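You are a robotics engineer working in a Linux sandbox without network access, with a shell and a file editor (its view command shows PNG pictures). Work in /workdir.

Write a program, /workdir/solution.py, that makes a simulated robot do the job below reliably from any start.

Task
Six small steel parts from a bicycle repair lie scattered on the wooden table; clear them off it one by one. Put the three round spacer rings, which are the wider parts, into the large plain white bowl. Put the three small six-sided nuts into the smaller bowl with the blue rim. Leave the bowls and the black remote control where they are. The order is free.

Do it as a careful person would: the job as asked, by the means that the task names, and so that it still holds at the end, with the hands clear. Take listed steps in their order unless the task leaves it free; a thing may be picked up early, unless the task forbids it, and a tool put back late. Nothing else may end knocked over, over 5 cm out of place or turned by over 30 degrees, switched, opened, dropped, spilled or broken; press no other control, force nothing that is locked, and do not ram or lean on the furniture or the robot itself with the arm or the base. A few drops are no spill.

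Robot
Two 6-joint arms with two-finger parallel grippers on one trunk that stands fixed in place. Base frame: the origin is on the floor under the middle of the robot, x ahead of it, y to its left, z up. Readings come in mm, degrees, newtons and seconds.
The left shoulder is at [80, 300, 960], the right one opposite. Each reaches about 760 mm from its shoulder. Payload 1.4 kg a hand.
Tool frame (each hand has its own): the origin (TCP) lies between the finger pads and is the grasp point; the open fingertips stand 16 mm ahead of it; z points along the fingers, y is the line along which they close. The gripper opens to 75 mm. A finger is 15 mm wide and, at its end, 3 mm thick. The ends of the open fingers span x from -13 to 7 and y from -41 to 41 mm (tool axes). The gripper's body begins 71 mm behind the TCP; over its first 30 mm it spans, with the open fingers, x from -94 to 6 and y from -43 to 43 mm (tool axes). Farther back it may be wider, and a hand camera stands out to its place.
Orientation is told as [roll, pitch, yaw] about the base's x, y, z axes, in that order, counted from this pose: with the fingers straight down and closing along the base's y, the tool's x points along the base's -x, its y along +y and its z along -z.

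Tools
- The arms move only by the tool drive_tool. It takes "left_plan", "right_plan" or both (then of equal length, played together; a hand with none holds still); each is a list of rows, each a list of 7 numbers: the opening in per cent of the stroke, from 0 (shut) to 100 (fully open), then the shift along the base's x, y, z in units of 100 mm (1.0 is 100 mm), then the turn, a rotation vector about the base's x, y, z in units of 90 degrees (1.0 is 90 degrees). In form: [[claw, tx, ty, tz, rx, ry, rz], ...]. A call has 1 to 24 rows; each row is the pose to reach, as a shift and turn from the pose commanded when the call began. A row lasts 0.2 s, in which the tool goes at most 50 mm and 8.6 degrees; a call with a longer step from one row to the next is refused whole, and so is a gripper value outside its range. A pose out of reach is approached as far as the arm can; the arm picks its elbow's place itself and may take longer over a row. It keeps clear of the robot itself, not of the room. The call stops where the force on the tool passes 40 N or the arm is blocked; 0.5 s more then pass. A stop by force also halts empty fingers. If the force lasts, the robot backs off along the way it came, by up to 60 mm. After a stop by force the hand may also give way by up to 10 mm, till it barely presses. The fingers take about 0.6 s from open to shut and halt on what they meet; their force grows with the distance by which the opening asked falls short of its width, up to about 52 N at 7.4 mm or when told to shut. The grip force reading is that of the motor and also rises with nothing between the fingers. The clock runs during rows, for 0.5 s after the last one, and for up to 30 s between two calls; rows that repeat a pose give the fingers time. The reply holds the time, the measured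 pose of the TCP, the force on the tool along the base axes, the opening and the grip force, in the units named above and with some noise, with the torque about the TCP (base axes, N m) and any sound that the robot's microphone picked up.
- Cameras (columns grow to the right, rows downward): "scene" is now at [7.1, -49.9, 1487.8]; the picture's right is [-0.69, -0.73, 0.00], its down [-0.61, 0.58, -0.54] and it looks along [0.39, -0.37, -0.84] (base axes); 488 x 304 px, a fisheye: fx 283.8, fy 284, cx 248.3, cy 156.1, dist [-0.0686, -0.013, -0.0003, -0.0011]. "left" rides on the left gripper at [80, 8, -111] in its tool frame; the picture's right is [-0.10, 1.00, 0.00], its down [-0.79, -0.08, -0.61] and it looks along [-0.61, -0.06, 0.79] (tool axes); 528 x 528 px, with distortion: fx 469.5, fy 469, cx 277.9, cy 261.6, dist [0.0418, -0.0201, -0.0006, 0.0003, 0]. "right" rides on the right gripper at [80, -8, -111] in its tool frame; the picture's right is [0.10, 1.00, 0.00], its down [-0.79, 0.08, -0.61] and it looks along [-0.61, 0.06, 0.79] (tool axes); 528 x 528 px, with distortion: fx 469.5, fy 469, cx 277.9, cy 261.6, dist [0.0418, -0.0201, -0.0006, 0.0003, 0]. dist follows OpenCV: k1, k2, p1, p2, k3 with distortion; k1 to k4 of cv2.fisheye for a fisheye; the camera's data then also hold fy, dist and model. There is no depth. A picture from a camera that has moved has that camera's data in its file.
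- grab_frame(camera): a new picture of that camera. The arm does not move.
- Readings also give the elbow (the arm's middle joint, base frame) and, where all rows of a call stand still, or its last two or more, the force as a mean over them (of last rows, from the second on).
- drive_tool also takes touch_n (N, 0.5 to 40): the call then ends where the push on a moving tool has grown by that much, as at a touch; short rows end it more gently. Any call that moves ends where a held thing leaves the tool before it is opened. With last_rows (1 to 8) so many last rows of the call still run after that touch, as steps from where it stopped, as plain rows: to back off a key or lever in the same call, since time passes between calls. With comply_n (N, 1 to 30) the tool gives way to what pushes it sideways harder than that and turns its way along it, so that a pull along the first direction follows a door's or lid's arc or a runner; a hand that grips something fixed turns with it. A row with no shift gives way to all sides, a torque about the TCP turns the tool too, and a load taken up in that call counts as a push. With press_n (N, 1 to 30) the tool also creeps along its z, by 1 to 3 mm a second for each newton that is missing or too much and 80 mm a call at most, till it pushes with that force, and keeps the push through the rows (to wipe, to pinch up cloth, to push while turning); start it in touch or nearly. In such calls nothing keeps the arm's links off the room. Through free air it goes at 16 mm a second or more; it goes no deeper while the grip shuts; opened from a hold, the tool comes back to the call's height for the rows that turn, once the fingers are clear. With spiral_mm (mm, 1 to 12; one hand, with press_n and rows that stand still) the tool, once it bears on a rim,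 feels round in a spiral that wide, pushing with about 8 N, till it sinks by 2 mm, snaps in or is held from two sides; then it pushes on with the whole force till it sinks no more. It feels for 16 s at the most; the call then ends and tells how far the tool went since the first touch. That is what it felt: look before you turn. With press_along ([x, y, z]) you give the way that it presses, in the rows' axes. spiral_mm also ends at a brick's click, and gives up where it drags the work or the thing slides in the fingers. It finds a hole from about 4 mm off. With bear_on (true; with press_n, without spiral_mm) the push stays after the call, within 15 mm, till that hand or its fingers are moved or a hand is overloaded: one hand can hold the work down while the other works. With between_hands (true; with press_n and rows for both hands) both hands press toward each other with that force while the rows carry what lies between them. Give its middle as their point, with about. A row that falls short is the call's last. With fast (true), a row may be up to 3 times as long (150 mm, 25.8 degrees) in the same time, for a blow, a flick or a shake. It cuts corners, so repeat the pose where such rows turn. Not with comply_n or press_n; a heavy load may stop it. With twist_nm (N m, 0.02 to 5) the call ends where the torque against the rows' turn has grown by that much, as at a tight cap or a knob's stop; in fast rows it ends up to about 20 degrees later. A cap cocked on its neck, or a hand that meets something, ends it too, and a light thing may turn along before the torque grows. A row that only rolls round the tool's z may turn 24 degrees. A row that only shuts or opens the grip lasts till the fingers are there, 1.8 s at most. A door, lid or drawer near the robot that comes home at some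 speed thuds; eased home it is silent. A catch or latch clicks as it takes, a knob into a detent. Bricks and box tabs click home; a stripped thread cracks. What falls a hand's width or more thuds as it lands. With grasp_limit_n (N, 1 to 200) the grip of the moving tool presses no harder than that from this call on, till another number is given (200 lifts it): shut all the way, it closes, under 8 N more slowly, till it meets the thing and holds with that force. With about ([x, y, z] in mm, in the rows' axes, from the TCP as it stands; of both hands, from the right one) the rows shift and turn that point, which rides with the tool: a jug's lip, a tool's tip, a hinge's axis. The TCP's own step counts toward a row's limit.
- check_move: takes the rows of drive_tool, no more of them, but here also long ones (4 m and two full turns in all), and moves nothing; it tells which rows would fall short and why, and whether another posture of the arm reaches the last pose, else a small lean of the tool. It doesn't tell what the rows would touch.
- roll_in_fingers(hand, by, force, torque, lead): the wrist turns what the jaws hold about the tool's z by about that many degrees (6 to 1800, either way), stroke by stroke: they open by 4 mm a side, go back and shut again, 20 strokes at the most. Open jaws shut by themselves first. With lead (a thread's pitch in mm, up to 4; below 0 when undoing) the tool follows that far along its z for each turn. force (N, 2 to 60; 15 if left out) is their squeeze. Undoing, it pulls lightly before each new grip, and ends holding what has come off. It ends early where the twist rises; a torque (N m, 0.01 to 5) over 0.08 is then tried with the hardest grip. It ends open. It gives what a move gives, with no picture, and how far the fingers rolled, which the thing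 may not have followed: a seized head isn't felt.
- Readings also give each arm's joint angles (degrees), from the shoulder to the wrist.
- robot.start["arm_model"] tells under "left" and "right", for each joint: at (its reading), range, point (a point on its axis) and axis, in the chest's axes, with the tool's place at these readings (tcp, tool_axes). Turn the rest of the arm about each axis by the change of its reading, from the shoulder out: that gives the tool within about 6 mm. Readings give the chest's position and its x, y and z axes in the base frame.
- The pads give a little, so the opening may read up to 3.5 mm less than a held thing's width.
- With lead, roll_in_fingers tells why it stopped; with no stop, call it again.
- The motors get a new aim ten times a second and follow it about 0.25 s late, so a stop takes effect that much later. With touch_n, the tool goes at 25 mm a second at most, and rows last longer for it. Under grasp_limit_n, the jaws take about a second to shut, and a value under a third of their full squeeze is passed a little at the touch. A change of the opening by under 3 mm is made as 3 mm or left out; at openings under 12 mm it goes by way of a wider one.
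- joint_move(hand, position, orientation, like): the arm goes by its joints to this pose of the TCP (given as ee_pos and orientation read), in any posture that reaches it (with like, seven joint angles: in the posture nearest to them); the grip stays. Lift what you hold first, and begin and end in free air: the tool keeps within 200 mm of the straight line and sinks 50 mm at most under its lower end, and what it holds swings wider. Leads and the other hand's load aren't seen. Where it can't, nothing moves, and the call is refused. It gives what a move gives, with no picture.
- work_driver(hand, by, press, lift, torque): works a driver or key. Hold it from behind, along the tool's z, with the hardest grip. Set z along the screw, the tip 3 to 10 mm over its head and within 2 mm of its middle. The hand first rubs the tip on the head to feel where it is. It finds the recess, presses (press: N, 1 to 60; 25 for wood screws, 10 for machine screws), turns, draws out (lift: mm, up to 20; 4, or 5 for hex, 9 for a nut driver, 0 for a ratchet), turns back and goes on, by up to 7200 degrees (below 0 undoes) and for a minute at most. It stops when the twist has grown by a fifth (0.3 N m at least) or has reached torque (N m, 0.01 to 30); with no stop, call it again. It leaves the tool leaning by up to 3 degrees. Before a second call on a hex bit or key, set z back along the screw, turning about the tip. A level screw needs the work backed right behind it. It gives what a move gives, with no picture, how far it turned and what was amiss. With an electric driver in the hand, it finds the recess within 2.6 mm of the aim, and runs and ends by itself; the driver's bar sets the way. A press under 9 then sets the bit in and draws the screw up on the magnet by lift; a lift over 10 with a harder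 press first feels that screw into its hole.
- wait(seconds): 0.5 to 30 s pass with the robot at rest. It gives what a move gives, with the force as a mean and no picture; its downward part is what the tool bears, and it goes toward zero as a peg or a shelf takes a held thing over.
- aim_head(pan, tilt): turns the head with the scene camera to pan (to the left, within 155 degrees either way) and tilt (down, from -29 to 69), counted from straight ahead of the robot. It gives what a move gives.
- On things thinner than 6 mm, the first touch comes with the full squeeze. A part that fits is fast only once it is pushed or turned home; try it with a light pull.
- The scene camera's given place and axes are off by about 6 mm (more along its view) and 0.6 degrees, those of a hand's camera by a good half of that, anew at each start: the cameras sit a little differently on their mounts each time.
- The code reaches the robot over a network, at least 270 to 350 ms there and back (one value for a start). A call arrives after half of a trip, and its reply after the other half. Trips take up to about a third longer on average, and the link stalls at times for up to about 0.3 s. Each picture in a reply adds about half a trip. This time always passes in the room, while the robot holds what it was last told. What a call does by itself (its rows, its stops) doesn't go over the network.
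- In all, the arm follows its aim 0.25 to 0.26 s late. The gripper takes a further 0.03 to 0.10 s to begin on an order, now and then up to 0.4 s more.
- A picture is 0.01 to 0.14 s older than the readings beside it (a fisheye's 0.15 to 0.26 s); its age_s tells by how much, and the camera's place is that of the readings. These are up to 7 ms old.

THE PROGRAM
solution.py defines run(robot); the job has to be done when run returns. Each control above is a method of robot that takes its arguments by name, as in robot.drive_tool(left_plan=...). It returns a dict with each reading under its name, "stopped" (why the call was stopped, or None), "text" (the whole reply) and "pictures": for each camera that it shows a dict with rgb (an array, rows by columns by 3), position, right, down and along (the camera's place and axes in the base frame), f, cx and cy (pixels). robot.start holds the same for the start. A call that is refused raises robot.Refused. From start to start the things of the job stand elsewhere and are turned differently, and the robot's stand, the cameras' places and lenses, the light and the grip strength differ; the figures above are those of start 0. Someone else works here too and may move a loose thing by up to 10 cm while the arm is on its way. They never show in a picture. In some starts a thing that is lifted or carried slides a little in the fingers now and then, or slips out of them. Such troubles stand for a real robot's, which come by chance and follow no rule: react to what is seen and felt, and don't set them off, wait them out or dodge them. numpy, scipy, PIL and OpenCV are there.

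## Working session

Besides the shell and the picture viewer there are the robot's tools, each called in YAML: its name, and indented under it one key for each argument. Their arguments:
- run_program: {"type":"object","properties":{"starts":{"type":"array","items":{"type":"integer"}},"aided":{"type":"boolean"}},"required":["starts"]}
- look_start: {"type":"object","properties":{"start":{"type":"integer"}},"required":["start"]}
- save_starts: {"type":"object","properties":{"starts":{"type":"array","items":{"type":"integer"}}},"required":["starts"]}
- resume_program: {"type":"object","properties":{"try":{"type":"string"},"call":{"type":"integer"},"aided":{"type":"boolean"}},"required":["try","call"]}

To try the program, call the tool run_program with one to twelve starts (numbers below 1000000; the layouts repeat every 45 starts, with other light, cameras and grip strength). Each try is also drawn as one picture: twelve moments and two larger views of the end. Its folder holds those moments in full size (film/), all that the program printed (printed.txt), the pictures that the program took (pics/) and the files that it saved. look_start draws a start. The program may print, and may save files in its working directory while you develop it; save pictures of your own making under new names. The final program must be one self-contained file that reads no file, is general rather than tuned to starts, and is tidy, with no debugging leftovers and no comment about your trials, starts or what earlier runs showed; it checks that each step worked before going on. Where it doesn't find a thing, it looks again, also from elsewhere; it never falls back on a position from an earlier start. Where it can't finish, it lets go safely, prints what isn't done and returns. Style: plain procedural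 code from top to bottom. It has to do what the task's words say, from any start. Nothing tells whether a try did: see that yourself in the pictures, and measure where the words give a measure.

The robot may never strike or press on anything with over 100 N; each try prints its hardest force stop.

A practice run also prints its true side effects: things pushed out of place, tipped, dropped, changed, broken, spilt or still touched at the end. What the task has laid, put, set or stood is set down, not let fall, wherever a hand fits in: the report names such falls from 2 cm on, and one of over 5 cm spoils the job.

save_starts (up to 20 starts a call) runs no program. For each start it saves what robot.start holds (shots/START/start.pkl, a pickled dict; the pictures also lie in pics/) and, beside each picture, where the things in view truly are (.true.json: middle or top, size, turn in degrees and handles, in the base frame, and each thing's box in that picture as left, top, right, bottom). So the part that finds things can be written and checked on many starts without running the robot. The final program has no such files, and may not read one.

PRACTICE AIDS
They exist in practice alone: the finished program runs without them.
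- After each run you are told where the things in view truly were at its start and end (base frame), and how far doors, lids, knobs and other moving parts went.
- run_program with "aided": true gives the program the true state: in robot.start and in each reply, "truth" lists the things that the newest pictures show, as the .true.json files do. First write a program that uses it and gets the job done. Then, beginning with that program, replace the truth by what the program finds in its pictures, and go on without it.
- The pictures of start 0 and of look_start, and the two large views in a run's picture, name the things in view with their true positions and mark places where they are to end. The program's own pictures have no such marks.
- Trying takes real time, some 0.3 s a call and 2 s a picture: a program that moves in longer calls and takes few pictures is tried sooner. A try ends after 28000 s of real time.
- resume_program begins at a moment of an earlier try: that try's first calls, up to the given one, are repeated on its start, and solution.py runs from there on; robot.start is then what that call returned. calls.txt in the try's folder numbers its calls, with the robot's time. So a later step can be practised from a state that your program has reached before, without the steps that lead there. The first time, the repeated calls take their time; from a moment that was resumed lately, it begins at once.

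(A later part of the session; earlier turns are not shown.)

View /workdir/view/sc0.png

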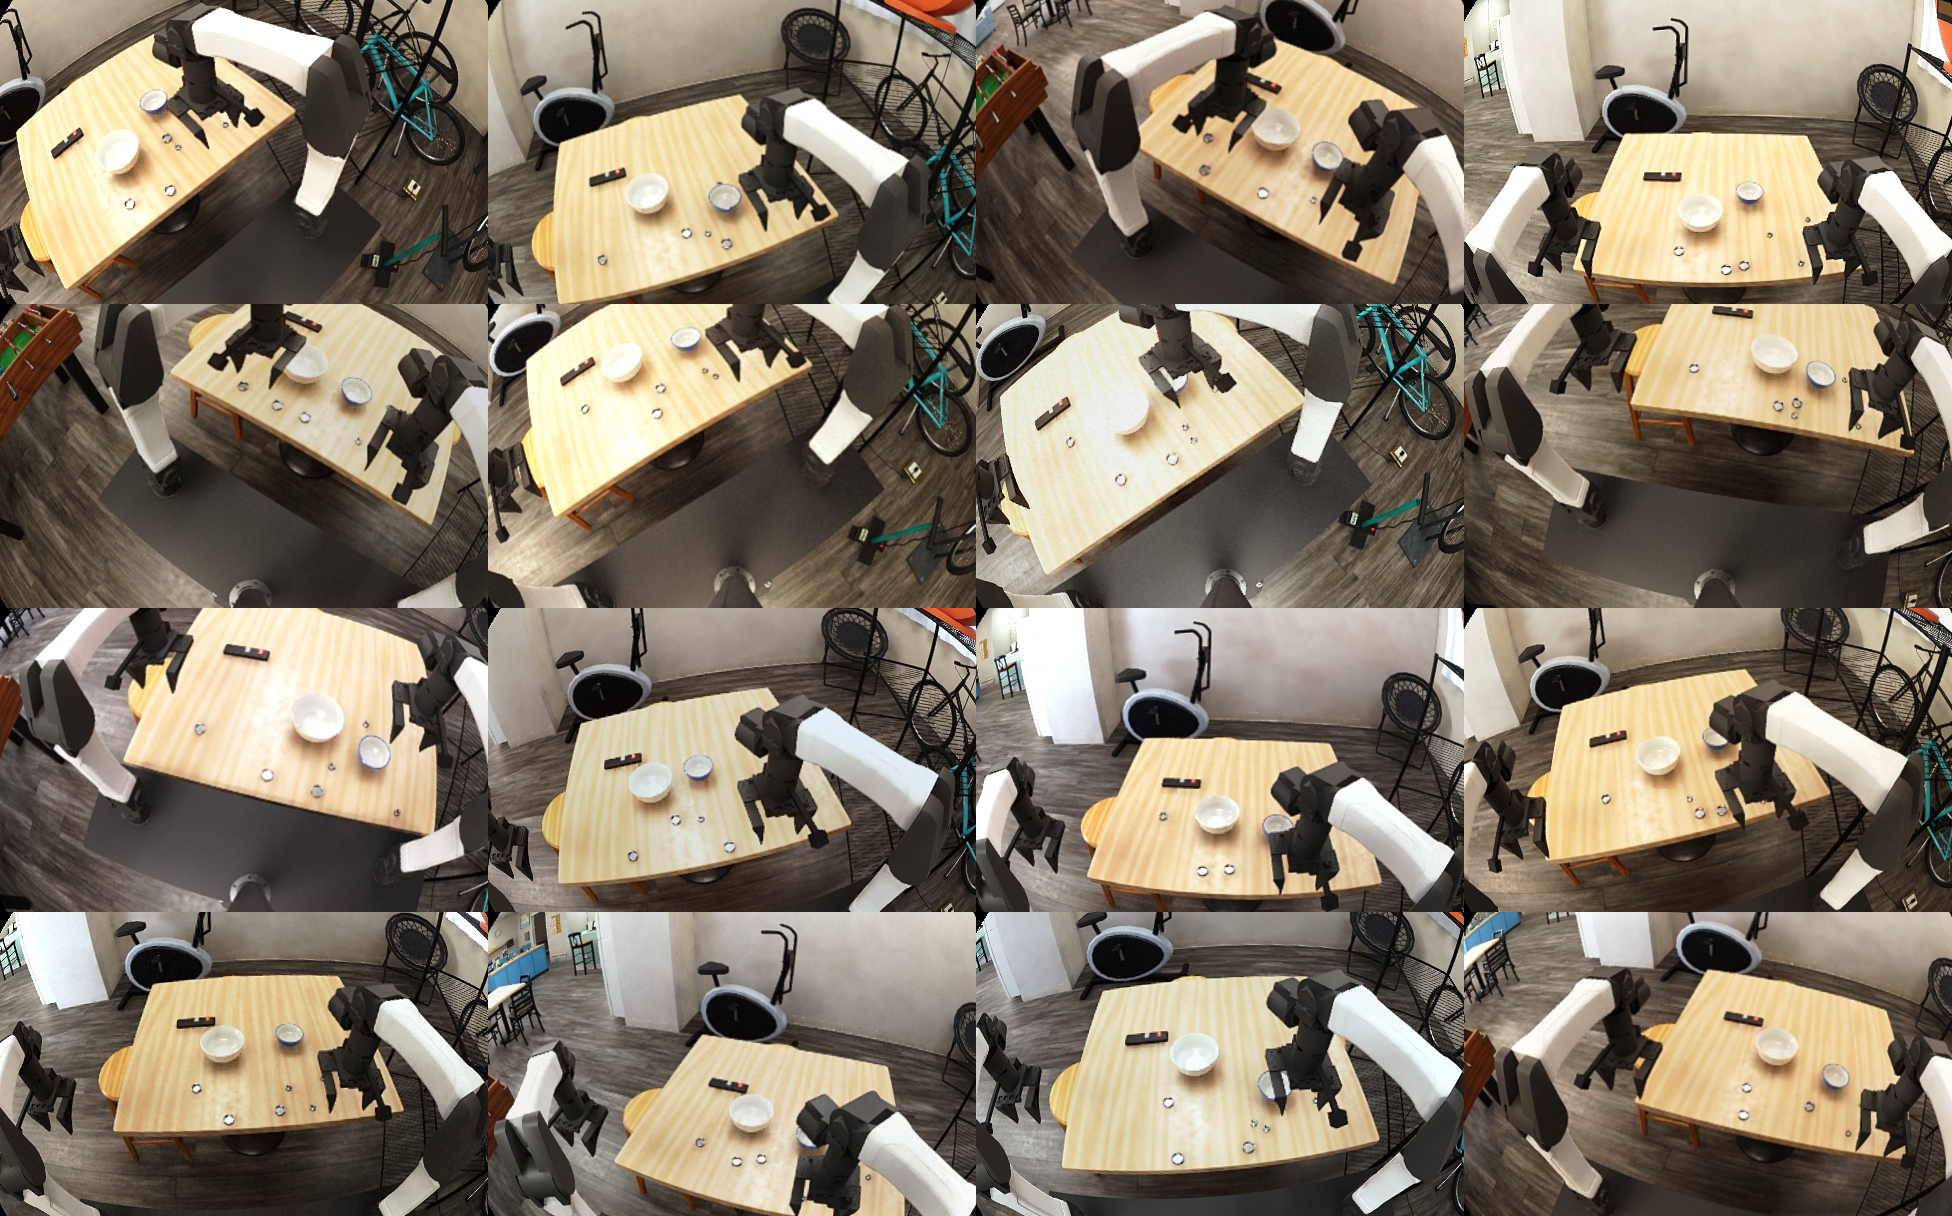

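```bash
cd /workdir; python3 - <<'E'
import cv2,numpy as np,json,pickle
ims=[cv2.imread(f'/workdir/shots/{s}/pics/000_right.png') for s in range(12)]
cv2.imwrite(f'/workdir/view/r0.png',np.vstack([np.hstack(ims[i*4:i*4+4]) for i in range(3)]))
S=set()
for s in list(range(48)):
    for c in ('scene','right','left'):
        for t in json.load(open(f'shots/{s}/pics/000_{c}.true.json'))['things']:
            S.add((t['name'],tuple(t['size']),tuple(t['foot_top_z']),t['tilt']))
    d=pickle.load(open(f'shots/{s}/start.pkl','rb'))
    p=d['pictures']
    print(s,d['left_ee_pos'],d['left_orientation'],d['right_ee_pos'],d['right_orientation'],d['chest position'],p['scene']['f'],p['scene']['position'],p['right']['f'],p['right']['cx'],p['right']['cy'],p['left']['f'],p['right']['rgb'].shape)
for x in sorted(S): print(x)
E
```

```text
0 [307.3, 299.6, 1022.7] [0.3, -0.4, -0.6] [303.9, -250.7, 1023.2] [0.3, 0.0, -0.1] [0.0, -0.1, 959.9] 283.8 [   7.1  -49.9 1487.8] 469.5 277.9 261.6 469.5 (528, 528, 3)
1 [295.0, 414.9, 1019.5] [0.7, 0.0, 0.2] [298.2, -257.6, 1023.3] [0.4, -0.1, -0.1] [0.2, -0.1, 960.0] 283.8 [  34.1  -35.  1508.4] 469.5 277.9 261.6 469.5 (528, 528, 3)
2 [312.8, 242.7, 1023.6] [0.3, -0.4, 0.0] [265.2, -57.2, 1022.5] [0.7, 0.1, 0.2] [-0.1, 0.0, 959.9] 283.8 [  17.4   40.  1490.2] 469.5 277.9 261.6 469.5 (528, 528, 3)
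3 [307.9, 300.0, 1023.5] [0.3, -0.5, -0.5] [304.0, -251.4, 1023.4] [0.4, -0.2, -0.1] [0.0, 0.1, 960.1] 283.8 [ 4.6200e+01 -4.0000e-01  1.5188e+03] 469.5 277.9 261.6 469.5 (528, 528, 3)
4 [318.5, 230.2, 1023.2] [-0.4, 0.6, -0.1] [261.3, -80.6, 1023.6] [0.0, -0.3, 0.1] [0.0, 0.0, 960.0] 283.8 [   4.    33.4 1476.2] 469.5 277.9 261.6 469.5 (528, 528, 3)
5 [305.3, 298.4, 1021.3] [-0.3, 0.2, -0.5] [288.5, -267.9, 1022.9] [0.4, 0.1, 0.0] [0.2, 0.1, 960.0] 283.8 [   2.5  -31.8 1474.7] 469.5 277.9 261.6 469.5 (528, 528, 3)
6 [303.3, 300.1, 1022.3] [0.3, 0.9, -0.5] [289.5, -167.4, 1022.9] [-0.3, -0.2, 0.1] [0.1, -0.1, 960.0] 283.8 [ 1.2000e+00 -3.3800e+01  1.4748e+03] 469.5 277.9 261.6 469.5 (528, 528, 3)
7 [305.8, 299.9, 1023.2] [0.4, 0.0, -0.6] [298.1, -257.7, 1023.3] [0.4, -0.1, 0.0] [-0.2, -0.1, 960.0] 283.8 [  11.2    9.7 1474.7] 469.5 277.9 261.6 469.5 (528, 528, 3)
8 [306.0, 297.7, 1023.3] [-0.4, -0.1, -0.7] [308.4, -245.0, 1023.3] [0.3, 0.0, -0.2] [0.0, -0.0, 960.0] 283.8 [  10.1   14.6 1474.7] 469.5 277.9 261.6 469.5 (528, 528, 3)
9 [277.7, 442.2, 1019.9] [0.8, 0.1, 0.1] [283.3, -173.9, 1022.8] [0.3, 0.3, 0.1] [-0.1, 0.1, 959.9] 283.8 [  35.8  -20.9 1503.1] 469.5 277.9 261.6 469.5 (528, 528, 3)
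10 [286.4, 428.9, 1021.7] [0.2, -0.2, 0.3] [297.4, -149.8, 1023.0] [0.0, 0.2, 0.0] [0.1, -0.1, 960.0] 283.8 [  45.4    2.8 1517. ] 469.5 277.9 261.6 469.5 (528, 528, 3)
11 [305.9, 298.2, 1023.0] [-0.3, -0.1, -0.6] [274.5, -189.5, 1023.6] [0.5, -0.1, -0.1] [0.1, 0.0, 960.1] 283.8 [  33.2  -22.6 1499.9] 469.5 277.9 261.6 469.5 (528, 528, 3)
12 [289.3, 424.9, 1021.8] [0.6, -0.1, 0.2] [317.7, -232.2, 1023.5] [0.4, 0.1, -0.1] [0.0, -0.1, 959.9] 283.8 [  34.8   -5.6 1498.1] 469.5 277.9 261.6 469.5 (528, 528, 3)
13 [256.0, 472.6, 1022.2] [0.6, 0.1, 0.3] [261.7, -73.8, 1023.8] [0.4, 0.2, 0.1] [0.0, -0.0, 960.0] 283.8 [  41.4   26.8 1516.9] 469.5 277.9 261.6 469.5 (528, 528, 3)
14 [292.6, 418.7, 1020.1] [0.7, 0.0, 0.2] [279.6, -180.9, 1023.1] [0.4, 0.1, 0.0] [-0.0, -0.2, 959.9] 283.8 [  32.    -7.3 1494.4] 469.5 277.9 261.6 469.5 (528, 528, 3)
15 [306.5, 297.4, 1023.6] [-0.4, -0.3, -0.7] [298.5, -256.9, 1023.2] [0.4, -0.2, 0.1] [0.1, -0.0, 960.0] 283.8 [  31.5   22.2 1497.4] 469.5 277.9 261.6 469.5 (528, 528, 3)
16 [306.5, 298.8, 1023.9] [-0.4, -0.2, -0.3] [321.4, -229.6, 1023.3] [0.5, -0.3, -0.1] [0.0, -0.1, 960.0] 283.8 [  26.     3.8 1487. ] 469.5 277.9 261.6 469.5 (528, 528, 3)
17 [308.8, 299.9, 1024.6] [0.4, -1.0, -0.6] [314.7, -237.3, 1023.6] [0.5, -0.2, 0.0] [0.1, -0.1, 960.0] 283.8 [  37.1  -12.3 1502.5] 469.5 277.9 261.6 469.5 (528, 528, 3)
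18 [232.5, 494.2, 1022.7] [0.7, 0.2, 0.2] [264.6, -63.7, 1023.2] [0.4, 0.1, 0.0] [0.0, 0.1, 960.0] 283.8 [  34.     1.8 1496.6] 469.5 277.9 261.6 469.5 (528, 528, 3)
19 [269.8, 459.1, 1021.4] [0.6, -0.1, 0.1] [288.5, -169.2, 1023.7] [0.0, -0.4, 0.0] [-0.0, 0.1, 960.2] 283.8 [  23.9    3.6 1484.9] 469.5 277.9 261.6 469.5 (528, 528, 3)
20 [305.8, 298.2, 1021.8] [-0.4, 0.0, -0.5] [270.5, -286.5, 1022.5] [0.3, 0.1, -0.1] [-0.1, 0.0, 959.9] 283.8 [  15.8  -53.1 1498.6] 469.5 277.9 261.6 469.5 (528, 528, 3)
21 [284.8, 432.7, 1023.6] [0.8, 0.0, 0.4] [281.0, -178.1, 1023.4] [0.4, 0.1, 0.0] [0.1, -0.1, 960.1] 283.8 [  11.3    8.7 1474.8] 469.5 277.9 261.6 469.5 (528, 528, 3)
22 [220.6, 509.1, 1022.7] [0.7, 0.1, 0.1] [395.2, -300.2, 884.6] [-0.4, 0.5, 0.5] [-0.1, -0.1, 960.1] 283.8 [   8.9   18.8 1474.7] 469.5 277.9 261.6 469.5 (528, 528, 3)
23 [270.6, 451.9, 1020.9] [0.8, -0.1, 0.2] [289.1, -162.3, 1023.2] [0.1, 0.8, 0.1] [0.1, 0.1, 960.0] 283.8 [  44.9   17.2 1519.6] 469.5 277.9 261.6 469.5 (528, 528, 3)
24 [283.5, 432.9, 1020.7] [0.7, 0.0, 0.1] [292.2, -160.0, 1023.3] [0.5, 0.0, 0.1] [0.1, 0.1, 960.1] 283.8 [  17.4  -15.5 1480.5] 469.5 277.9 261.6 469.5 (528, 528, 3)
25 [283.3, 432.4, 1022.9] [0.7, 0.0, 0.2] [300.2, -143.1, 1023.4] [0.6, 0.0, 0.1] [0.1, 0.2, 959.9] 283.8 [  44.7  -13.  1517.4] 469.5 277.9 261.6 469.5 (528, 528, 3)
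26 [252.6, 106.3, 1023.1] [0.1, -0.5, -0.2] [256.1, -92.4, 1023.6] [0.5, 0.1, 0.2] [0.0, 0.1, 959.9] 283.8 [  39.4   24.9 1511.4] 469.5 277.9 261.6 469.5 (528, 528, 3)
27 [306.0, 302.1, 1024.0] [0.3, -0.2, 0.0] [276.1, -185.9, 1023.7] [0.6, -0.2, 0.0] [-0.1, -0.0, 960.0] 283.8 [  36.4  -21.9 1504.7] 469.5 277.9 261.6 469.5 (528, 528, 3)
28 [253.7, 476.1, 1021.4] [0.7, 0.0, 0.2] [258.6, -90.4, 1023.0] [-0.2, -0.4, 0.1] [-0.0, -0.0, 960.0] 283.8 [  25.2    8.9 1486.8] 469.5 277.9 261.6 469.5 (528, 528, 3)
29 [256.1, 91.2, 1023.8] [-0.6, 0.1, -0.1] [256.1, -95.7, 1023.2] [0.0, -0.3, 0.1] [-0.0, 0.1, 960.1] 283.8 [   4.3   28.9 1474.7] 469.5 277.9 261.6 469.5 (528, 528, 3)
30 [305.9, 300.2, 1022.6] [0.4, -0.1, -0.6] [269.2, -288.1, 1022.9] [0.3, 0.0, 0.0] [0.1, -0.0, 960.1] 283.8 [  32.1  -42.  1510.2] 469.5 277.9 261.6 469.5 (528, 528, 3)
31 [270.0, 452.2, 1020.6] [0.6, 0.0, 0.1] [246.6, -115.0, 1022.8] [0.2, 0.2, 0.2] [0.1, -0.1, 960.0] 283.8 [  39.1   27.1 1512.2] 469.5 277.9 261.6 469.5 (528, 528, 3)
32 [265.7, 462.4, 1021.9] [0.7, 0.1, 0.1] [257.0, -88.7, 1023.2] [0.3, 0.2, 0.1] [0.2, -0.1, 959.9] 283.8 [  29.5    5.9 1491.2] 469.5 277.9 261.6 469.5 (528, 528, 3)
33 [248.5, 481.2, 1022.2] [0.6, -0.2, 0.1] [255.2, -98.2, 1023.4] [-0.2, -0.2, 0.1] [0.0, -0.1, 960.2] 283.8 [  44.1  -12.2 1515.5] 469.5 277.9 261.6 469.5 (528, 528, 3)
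34 [275.0, 443.7, 1020.3] [0.6, 0.0, 0.0] [247.6, -113.0, 1023.3] [0.4, 0.0, 0.3] [-0.3, 0.0, 960.1] 283.8 [  32.8   25.6 1500.7] 469.5 277.9 261.6 469.5 (528, 528, 3)
35 [228.3, 493.9, 1023.0] [0.7, 0.0, 0.0] [397.1, -300.4, 884.7] [0.3, 0.0, 0.0] [0.1, 0.0, 960.0] 283.8 [  34.7   40.3 1514. ] 469.5 277.9 261.6 469.5 (528, 528, 3)
36 [259.1, 83.2, 1023.1] [-0.1, 0.3, -0.1] [292.1, -159.4, 1023.4] [0.5, 0.0, 0.2] [0.1, -0.1, 960.1] 283.8 [   7.1  -23.5 1474.7] 469.5 277.9 261.6 469.5 (528, 528, 3)
37 [261.5, 74.2, 1024.0] [-0.5, 0.1, -0.2] [294.5, -156.8, 1023.4] [0.8, -0.3, 0.1] [0.0, -0.1, 960.1] 283.8 [ 4.0500e+01 -9.0000e-01  1.5067e+03] 469.5 277.9 261.6 469.5 (528, 528, 3)
38 [306.1, 297.5, 1022.9] [-0.5, -0.1, -0.6] [272.0, -315.9, 1023.2] [0.3, -0.3, 0.5] [0.1, 0.0, 960.0] 283.8 [  24.2  -42.  1499. ] 469.5 277.9 261.6 469.5 (528, 528, 3)
39 [283.7, 433.7, 1020.9] [0.6, -0.1, 0.1] [297.8, -157.8, 1026.3] [0.3, -1.0, 0.1] [0.0, 0.0, 959.8] 283.8 [   9.9  -32.3 1479.9] 469.5 277.9 261.6 469.5 (528, 528, 3)
40 [306.1, 302.4, 1023.3] [0.4, -0.2, 0.0] [275.0, -187.8, 1023.3] [0.5, -0.1, 0.1] [0.0, -0.0, 960.0] 283.8 [  12.    -2.5 1474.8] 469.5 277.9 261.6 469.5 (528, 528, 3)
41 [306.4, 300.1, 1023.2] [0.4, -0.2, -0.5] [310.7, -242.6, 1023.2] [0.3, 0.1, -0.1] [0.2, -0.1, 959.8] 283.8 [  27.7  -40.3 1502.4] 469.5 277.9 261.6 469.5 (528, 528, 3)
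42 [239.4, 488.0, 1021.8] [0.6, 0.1, 0.0] [255.9, -96.0, 1023.2] [-0.2, -0.2, 0.3] [-0.1, -0.0, 959.9] 283.8 [   5.6   37.9 1479.5] 469.5 277.9 261.6 469.5 (528, 528, 3)
43 [306.0, 301.0, 1023.0] [0.3, -0.1, -0.2] [276.3, -188.2, 1023.0] [-0.3, -0.1, 0.1] [0.0, 0.1, 960.1] 283.8 [   4.1   29.2 1474.7] 469.5 277.9 261.6 469.5 (528, 528, 3)
44 [197.1, 519.8, 1023.1] [0.7, 0.2, 0.1] [398.1, -303.1, 884.6] [-0.4, -0.2, -0.1] [0.0, 0.1, 960.0] 283.8 [   7.4   22.8 1474.8] 469.5 277.9 261.6 469.5 (528, 528, 3)
45 [306.3, 297.7, 1023.0] [-0.4, -0.2, -0.7] [284.1, -273.2, 1023.0] [0.3, 0.0, -0.2] [0.0, -0.0, 960.1] 283.8 [  24.7   16.2 1487.6] 469.5 277.9 261.6 469.5 (528, 528, 3)
46 [294.7, 415.0, 1019.8] [0.8, 0.1, 0.2] [297.8, -257.8, 1023.1] [0.4, -0.1, -0.1] [-0.0, 0.0, 959.9] 283.8 [  12.4  -10.2 1475.6] 469.5 277.9 261.6 469.5 (528, 528, 3)
47 [226.3, 498.8, 1022.0] [0.5, 0.1, 0.0] [263.4, -66.5, 1023.9] [0.5, 0.2, 0.1] [0.1, -0.1, 960.0] 283.8 [  10.2   14.6 1474.7] 469.5 277.9 261.6 469.5 (528, 528, 3)
('axle nut', (22.0, 19.0, 8.0), (760.0, 768.0), 0)
('cereal bowl', (150.0, 146.0, 71.0), (760.0, 831.0), 0)
('prep bowl', (104.0, 101.0, 51.0), (760.0, 811.0), 0)
('stem spacer', (34.0, 29.0, 10.0), (760.0, 770.0), 0)
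```

View /workdir/view/r0.png

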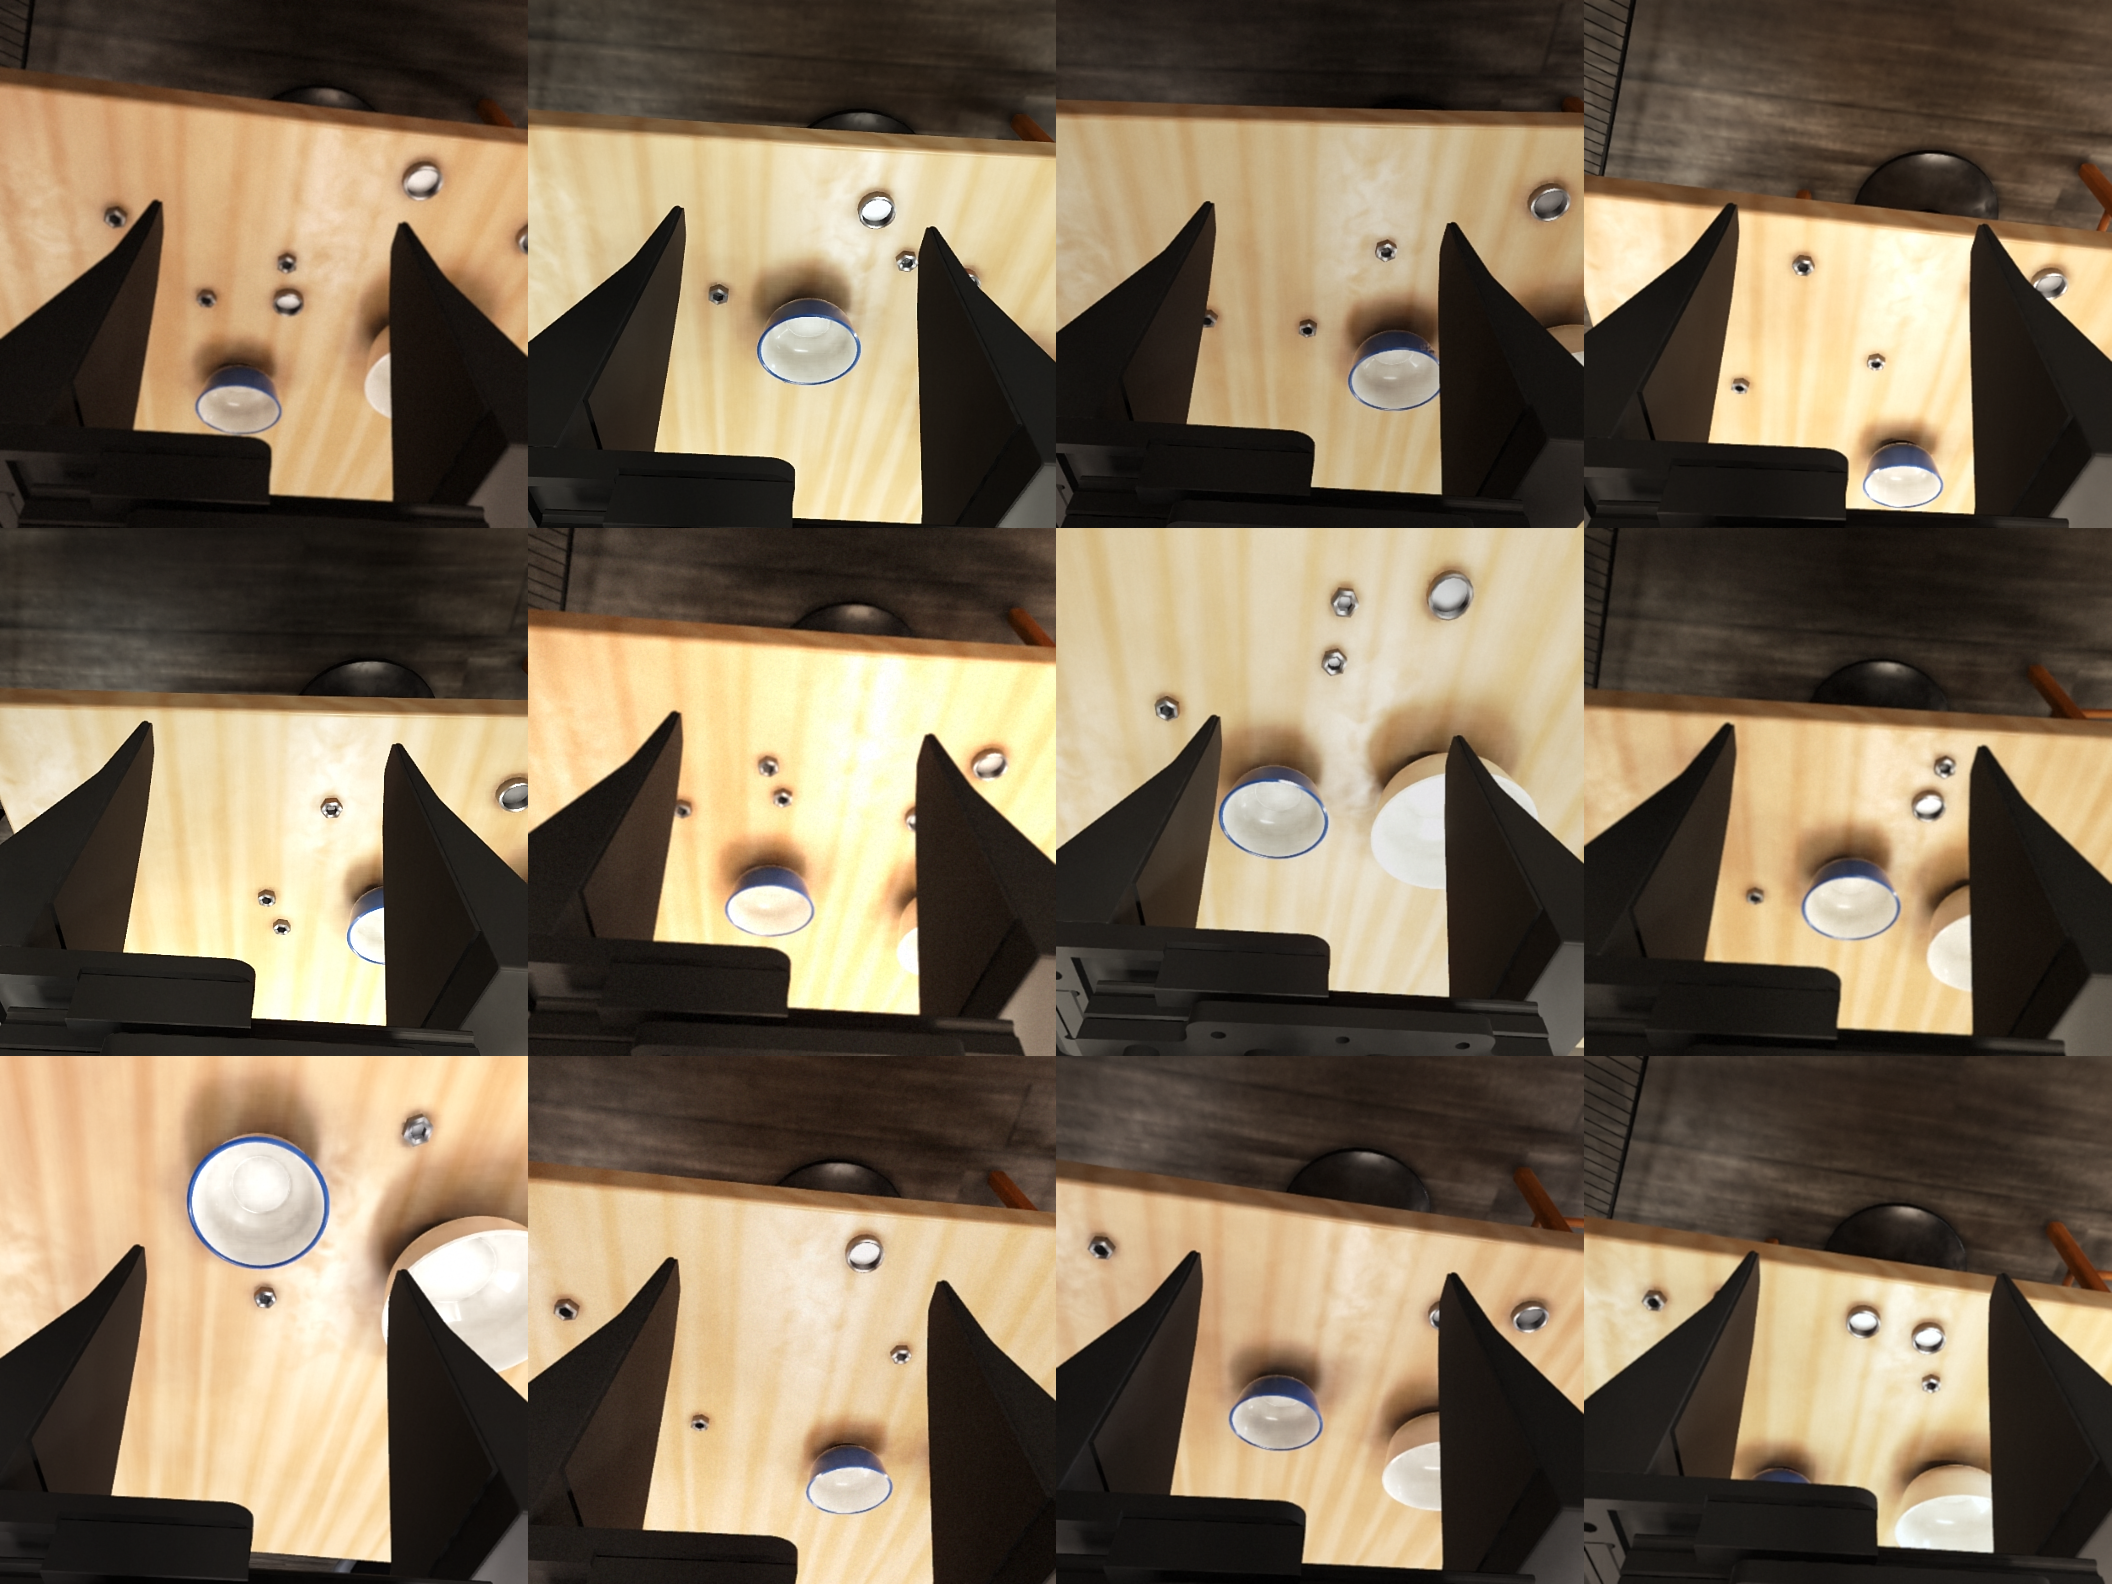

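```bash
cd /workdir; cat > dev/kin.py <<'E'
import numpy as np,pickle
from scipy.spatial.transform import Rotation as Ro
from scipy.optimize import least_squares
J=[0,1,3,4,5,6]
def rot(v): return Ro.from_rotvec(v).as_matrix()
R0=np.diag([-1.,1,-1])
def ori2R(o): return Ro.from_euler('xyz',o,degrees=True).as_matrix()@R0
def R2ori(R): return Ro.from_matrix(R@R0.T).as_euler('xyz',degrees=True)
class Arm:
    def __init__(s,start,h):
        m=start['arm_model'][h]; c=np.array(start['chest position'])
        s.at=np.array(m['at'])[J]; s.ax=np.array(m['axis'])[J]; s.ax/=np.linalg.norm(s.ax,axis=1)[:,None]
        s.pt=np.array(m['point'])[J]+c; s.rng=np.array(m['range'])[J]
        s.tcp=np.array(m['tcp'])+c; s.R=Ro.from_matrix(np.array(m['tool_axes']).T).as_matrix()
    def fk(s,q,full=False):
        R=np.eye(3); t=np.zeros(3); A=[];P=[]
        for i in range(6):
            A.append(R@s.ax[i]); P.append(R@s.pt[i]+t)
            Ri=rot(s.ax[i]*np.radians(q[i]-s.at[i]))
            t=t+R@(s.pt[i]-Ri@s.pt[i]); R=R@Ri
        if full: return R@s.tcp+t,R@s.R,np.array(A),np.array(P)
        return R@s.tcp+t,R@s.R
    def ik(s,p,R,q0=None):
        def f(q):
            a,b=s.fk(q); return np.r_[a-p,300*Ro.from_matrix(b@R.T).as_rotvec()]
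        r=least_squares(f,s.at if q0 is None else q0,bounds=s.rng.T)
        return r.x,np.linalg.norm(r.fun)
E
cat > dev/reach.py <<'E'
from kin import *
st=pickle.load(open('../shots/0/start.pkl','rb'))
a=Arm(st,'right')
# max radial reach of the fingertip (from joint 1 axis) for tilt & joint-6 roll
for z in (761,780,800):
  for roll in (0,60,90,115):
    out=[]
    for th in (0,10,20,30,35,40,45,50,55,60,70):
        R=rot([0,-np.radians(th),0])@R0@rot([0,0,np.radians(roll)])
        lo,hi=300,900
        for i in range(11):
            m=(lo+hi)/2
            q,e=a.ik(np.array([60+m,-300,z])-R[:,2]*16,R)
            if e<0.3: lo=m
            else: hi=m
        q,e=a.ik(np.array([60+lo,-300,z])-R[:,2]*16,R)
        out.append('%d:%d'%(th,lo))
    print(z,roll,' '.join(out),q.round())
import json
for s in range(45):
    th={}
    for s2 in (s,s+45,s+90):
      for c in ('scene','right','left'):
        try:
          for t in json.load(open(f'../shots/{s2}/pics/000_{c}.true.json'))['things']: th[(t['name'],tuple(t['centre']))]=t
        except FileNotFoundError: pass
    o=[]
    for n in ('cereal bowl','stem spacer','prep bowl','axle nut'):
        o.append(n[:4]+' '+' '.join('%d/%d'%(np.hypot(c[0]-60,c[1]-300),np.hypot(c[0]-60,c[1]+300)) for (m,c) in th if m==n))
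    print(s,' | '.join(o))
E
cd dev; python3 reach.py
```

```text
761 0 0:489 10:534 20:579 30:624 35:645 40:666 45:686 50:704 55:720 60:735 70:757 [ 0. 98. 14. -2. 90.  0.]
761 60 0:510 10:554 20:599 30:643 35:663 40:682 45:700 50:717 55:731 60:743 70:760 [ -4. 100.  14.  -4.  87.  59.]
761 90 0:531 10:576 20:620 30:662 35:681 40:699 45:715 50:729 55:742 60:751 70:763 [ -4. 102.  14.  -6.  86.  89.]
761 115 0:550 10:595 20:638 30:679 35:697 40:713 45:728 50:740 55:751 60:758 70:765 [ -4. 104.  14.  -8.  86. 114.]
780 0 0:486 10:531 20:577 30:622 35:644 40:665 45:685 50:704 55:720 60:736 70:759 [ 0. 96. 14.  1. 90.  0.]
780 60 0:507 10:552 20:597 30:641 35:662 40:682 45:700 50:717 55:732 60:745 70:763 [-4. 98. 14. -2. 87. 59.]
780 90 0:529 10:573 20:618 30:661 35:680 40:699 45:716 50:730 55:743 60:754 70:767 [ -4. 100.  14.  -4.  86.  89.]
780 115 0:547 10:593 20:637 30:678 35:696 40:713 45:729 50:742 55:753 60:761 70:770 [ -4. 102.  14.  -6.  86. 114.]
800 0 0:483 10:527 20:573 30:619 35:641 40:663 45:683 50:703 55:720 60:736 70:761 [ 0. 93. 14.  3. 90.  0.]
800 60 0:503 10:549 20:594 30:638 35:660 40:680 45:699 50:716 55:732 60:745 70:765 [-4. 96. 14.  1. 87. 59.]
800 90 0:525 10:570 20:615 30:659 35:679 40:698 45:715 50:730 55:744 60:755 70:770 [-4. 98. 14. -2. 86. 89.]
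800 115 0:544 10:590 20:634 30:676 35:695 40:713 45:729 50:743 55:754 60:764 70:774 [ -4. 100.  14.  -4.  86. 114.]
0 cere 654/599 | stem 496/500 547/394 729/520 | prep 864/659 | axle 698/465 799/521 813/435
1 cere 681/683 | stem 446/673 588/500 606/387 | prep 737/514 | axle 613/453 789/479
2 cere 530/724 | stem 418/795 305/692 365/548 | prep 593/612 | axle 621/540 488/487 684/494
3 cere 687/718 | stem 542/645 557/502 604/489 | prep 871/764 | axle 915/637 761/580 740/444
4 cere 546/753 | stem 388/754 388/647 423/584 | prep 608/644 | axle 712/636 533/489 680/582
5 cere 730/694 | stem 612/739 645/528 553/477 | prep 839/613 | axle 836/503 726/434 738/476
6 cere 552/511 | stem 514/686 360/471 450/334 | prep 676/465 | axle 524/298 553/340 706/369
7 cere 702/633 | stem 536/700 587/464 645/465 | prep 771/557 | axle 875/592 607/423
8 cere 529/447 | stem 293/625 333/388 449/268 | prep 638/329 | axle 689/444 514/314 685/190
9 cere 642/735 | stem 391/624 543/591 526/403 | prep 741/690 | axle 802/593 571/536 792/439
10 cere 682/719 | stem 654/847 485/572 537/531 | prep 747/605 | axle 758/416
11 cere 726/701 | stem 563/728 588/458 631/427 | prep 875/687 | axle 622/521 801/428
12 cere 720/753 | stem 548/675 482/515 600/452 | prep 873/720 | axle 797/531 686/518 678/424
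13 cere 645/782 | stem 493/776 474/647 528/621 | prep 686/638 | axle 616/473 519/440 751/482
14 cere 616/641 | stem 453/585 314/454 474/319 | prep 654/430 | axle 551/332 536/365 735/376
15 cere 748/739 | stem 568/625 482/536 672/513 | prep 814/616 | axle 888/595 735/423 852/549
16 cere 669/704 | stem 573/723 491/555 512/498 | prep 814/656 | axle 826/573 660/410
17 cere 600/575 | stem 367/584 442/551 483/384 | prep 650/431 | axle 776/503 602/338 691/373
18 cere 655/830 | stem 543/850 445/680 459/603 | prep 764/773 | axle 681/633 498/568 646/512
19 cere 512/642 | stem 513/766 432/687 598/543 | prep 804/746 | axle 732/490 600/473 797/548
20 cere 665/603 | stem 559/638 439/492 645/362 | prep 731/492 | axle 841/539 746/393
21 cere 631/663 | stem 376/608 473/577 454/378 | prep 684/527 | axle 585/339 603/383 736/452
22 cere 558/767 | stem 516/883 420/640 390/530 | prep 629/633 | axle 
23 cere 646/734 | stem 375/664 445/571 514/549 | prep 638/550 | axle 605/414 574/363
24 cere 633/703 | stem 556/763 456/482 536/447 | prep 734/625 | axle 743/540 610/359
25 cere 741/795 | stem 626/791 597/706 620/598 | prep  | axle 938/703 791/577
26 cere 575/712 | stem 430/793 438/681 495/435 | prep 736/686 | axle 704/519 577/563 629/448
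27 cere 547/527 | stem 259/540 390/435 512/375 | prep 678/459 | axle 623/335 494/287 612/205
28 cere 639/747 | stem 580/818 391/580 435/476 | prep 730/652 | axle 590/432 497/471 528/413
29 cere 518/642 | stem 426/757 405/542 454/487 | prep 642/505 | axle 576/273 466/379 663/291
30 cere 663/584 | stem 503/451 655/413 721/351 | prep 851/582 | axle 681/368 804/393
31 cere 635/790 | stem 450/678 549/557 448/496 | prep 770/699 | axle 584/387 559/433
32 cere 681/785 | stem 608/815 399/654 572/583 | prep 688/624 | axle 773/638 644/525
33 cere 645/852 | stem 419/707 462/582 515/548 | prep 680/637 | axle 739/580 571/549 508/483
34 cere 680/735 | stem 566/771 486/481 522/606 | prep 772/635 | axle 816/587 572/503 739/467
35 cere 555/742 | stem 480/815 394/640 445/558 | prep 666/650 | axle 711/569
36 cere 544/605 | stem 244/635 326/545 448/389 | prep 635/418 | axle 710/374 557/222 677/256
37 cere 519/656 | stem 399/734 371/582 428/497 | prep 620/491 | axle 696/485 564/247 610/233
38 cere 687/568 | stem 537/632 505/449 740/479 | prep 932/650 | axle 966/543 793/429 787/373
39 cere 587/613 | stem 302/586 390/561 611/419 | prep 694/536 | axle 705/432 492/476 765/471
40 cere 531/501 | stem 485/631 252/545 552/304 | prep 636/388 | axle 668/482 598/293 596/207
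41 cere 540/547 | stem 331/505 385/404 519/323 | prep 663/490 | axle 606/369 675/369
42 cere 518/638 | stem 399/759 354/581 423/536 | prep 633/579 | axle 541/447 514/380 508/508
43 cere 618/652 | stem 415/680 410/394 514/405 | prep 664/481 | axle 666/382 507/293 629/279
44 cere 601/870 | stem 497/919 303/741 343/554 | prep 600/688 | axle 604/416
```

```bash
cd /workdir; cat > solution.py <<'E'
import numpy as np, pickle, time
from scipy.spatial.transform import Rotation as Ro
LOG=[]
def call(robot,name,**k):
    t=time.time()
    try:
        r=getattr(robot,name)(**k)
    except robot.Refused as e:
        print(name,k,'REFUSED',e); return None
    LOG.append((name,k,r))
    print('>>',name,str(k)[:200],'real %.1f'%(time.time()-t),'pics',list(r.get('pictures',{})), 'keys',list(r.keys()) if len(LOG)<7 else '')
    print(r['text'] if len(LOG)<8 else {a:r.get(a) for a in ('clock','stopped','right_ee_pos','right_orientation','right_ft_force','right_width','right_grip_force')})
    return r
def run(robot):
    print([a for a in dir(robot) if not a.startswith('_')])
    call(robot,'aim_head',pan=0,tilt=55)
    call(robot,'joint_move',hand='right',position=[150,-550,1050],orientation=[0,0,-70])
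    call(robot,'joint_move',hand='left',position=[150,550,1050],orientation=[0,0,70])
    call(robot,'grab_frame',camera='scene')
    call(robot,'check_move',right_plan=[[100,3,0,0,0,0,0],[100,8,0,0,0,0,0]])
    call(robot,'joint_move',hand='right',position=[485,-394,900],orientation=[0,0,0])
    call(robot,'drive_tool',right_plan=[[100,0,0,-.3,0,0,0],[100,0,0,-.6,0,0,0],[100,0,0,-.9,0,0,0]])
    call(robot,'wait',seconds=1)
    call(robot,'grab_frame',camera='right')
    call(robot,'grab_frame',camera='scene')
    for d in ([2,0,0],[2,0,0],[2,0,0],[-2,0,0],[-2,0,0],[-2,0,0],[-2,0,0],[0,2,0],[0,2,0],[0,2,0],[0,-2,0],[0,-2,0],[0,-2,0],[0,-2,0],[0,0,2],[0,0,2],[0,0,-2],[0,0,-2]):
        call(robot,'drive_tool',right_plan=[[100,d[0]/100,d[1]/100,d[2]/100,0,0,0]])
    call(robot,'drive_tool',right_plan=[[60,0,0,-.03*i,0,0,0] for i in range(1,17)],touch_n=6)
    call(robot,'grab_frame',camera='right')
    call(robot,'drive_tool',right_plan=[[0,0,0,0,0,0,0]])
    call(robot,'drive_tool',right_plan=[[0,0,0,.3,0,0,0]])
    call(robot,'grab_frame',camera='right')
    call(robot,'grab_frame',camera='scene')
    pickle.dump((robot.start,LOG),open('log.pkl','wb'))
E
```

```text
(no output)
```

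run_program:
  starts: [0]
  aided: true

```text
start 0: the program ran to its end; ended at 33 s after 34 calls; force stops 0; side effects: none; picture: runs/004_start0/film.png
truly, at the start (base frame, mm): stem spacer middle [458.0, 4.0, 765.0], turned 144.0 degrees; cereal bowl middle [608.0, -57.0, 796.0], turned -115.0 degrees; stem spacer middle [411.0, -120.0, 765.0], turned 38.0 degrees; stem spacer middle [574.0, -218.0, 765.0], turned -35.0 degrees; axle nut middle [520.0, -226.0, 764.0], turned -85.0 degrees; prep bowl middle [718.0, -260.0, 786.0], turned 22.0 degrees; axle nut middle [581.0, -307.0, 764.0], turned -122.0 degrees; axle nut middle [485.0, -394.0, 764.0], turned 137.0 degrees
truly, at the end (base frame, mm): stem spacer middle [458.0, 4.0, 765.0], turned 144.0 degrees; cereal bowl middle [608.0, -57.0, 796.0], turned -115.0 degrees; stem spacer middle [411.0, -120.0, 765.0], turned 38.0 degrees; stem spacer middle [574.0, -218.0, 765.0], turned -35.0 degrees; prep bowl middle [718.0, -260.0, 786.0], turned 22.0 degrees; axle nut middle [581.0, -307.0, 764.0], turned -122.0 degrees; axle nut middle [485.0, -394.0, 764.0], turned 137.0 degrees
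_pos': [480.3, -394.1, 806.7], 'right_orientation': [0.1, 0.9, 0.0], 'right_ft_force': [-0.3, -0.1, -1.3], 'right_width': 74.9, 'right_grip_force': 0.2}
>> drive_tool {'right_plan': [[100, 0.0, 0.0, -0.02, 0, 0, 0]]} real 1.3 pics [] keys 
{'clock': 26.4, 'stopped': None, 'right_ee_pos': [480.5, -394.2, 806.6], 'right_orientation': [0.1, 0.9, 0.0], 'right_ft_force': [-0.3, 0.7, -1.3], 'right_width': 74.9, 'right_grip_force': 0.1}
>> drive_tool {'right_plan': [[100, 0.0, 0.0, -0.02, 0, 0, 0]]} real 1.4 pics [] keys 
{'clock': 27.4, 'stopped': None, 'right_ee_pos': [480.7, -394.4, 806.5], 'right_orientation': [0.1, 0.8, 0.0], 'right_ft_force': [6.0, -0.6, -0.5], 'right_width': 74.9, 'right_grip_force': 0.1}
>> drive_tool {'right_plan': [[60, 0, 0, -0.03, 0, 0, 0], [60, 0, 0, -0.06, 0, 0, 0], [60, 0, 0, -0.09, 0, 0, 0], [60, 0, 0, -0.12, 0, 0, 0], [60, 0, 0, -0.15, 0, 0, 0], [60, 0, 0, -0.18, 0, 0, 0], [60, 0, 0, -0.21 real 1.7 pics [] keys 
{'clock': 28.6, 'stopped': "stopped in row 2 (right hand): the force on the tool changed by as much as was asked; the commanded pose now lies on the row's line, as far along as the tool got", 'right_ee_pos': [481.2, -394.5, 805.2], 'right_orientation': [0.0, 0.5, 0.1], 'right_ft_force': [5.4, -0.3, 0.4], 'right_width': 45.1, 'right_grip_force': 0.1}
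>> grab_frame {'camera': 'right'} real 1.1 pics ['right'] keys 
{'clock': None, 'stopped': None, 'right_ee_pos': None, 'right_orientation': None, 'right_ft_force': None, 'right_width': None, 'right_grip_force': None}
>> drive_tool {'right_plan': [[0, 0, 0, 0, 0, 0, 0]]} real 2.1 pics [] keys 
{'clock': 30.5, 'stopped': None, 'right_ee_pos': [481.1, -394.8, 805.0], 'right_orientation': [0.0, 0.6, 0.0], 'right_ft_force': [-0.1, 0.6, -0.6], 'right_width': 0.0, 'right_grip_force': 40.6}
>> drive_tool {'right_plan': [[0, 0, 0, 0.3, 0, 0, 0]]} real 2.2 pics [] keys 
{'clock': 31.6, 'stopped': None, 'right_ee_pos': [479.4, -394.2, 828.1], 'right_orientation': [0.2, 1.3, 0.1], 'right_ft_force': [-5.0, 0.7, -2.0], 'right_width': 0.0, 'right_grip_force': 39.9}
>> grab_frame {'camera': 'right'} real 1.3 pics ['right'] keys 
{'clock': None, 'stopped': None, 'right_ee_pos': None, 'right_orientation': None, 'right_ft_force': None, 'right_width': None, 'right_grip_force': None}
>> grab_frame {'camera': 'scene'} real 1.8 pics ['scene'] keys 
{'clock': None, 'stopped': None, 'right_ee_pos': None, 'right_orientation': None, 'right_ft_force': None, 'right_width': None, 'right_grip_force': None}
```

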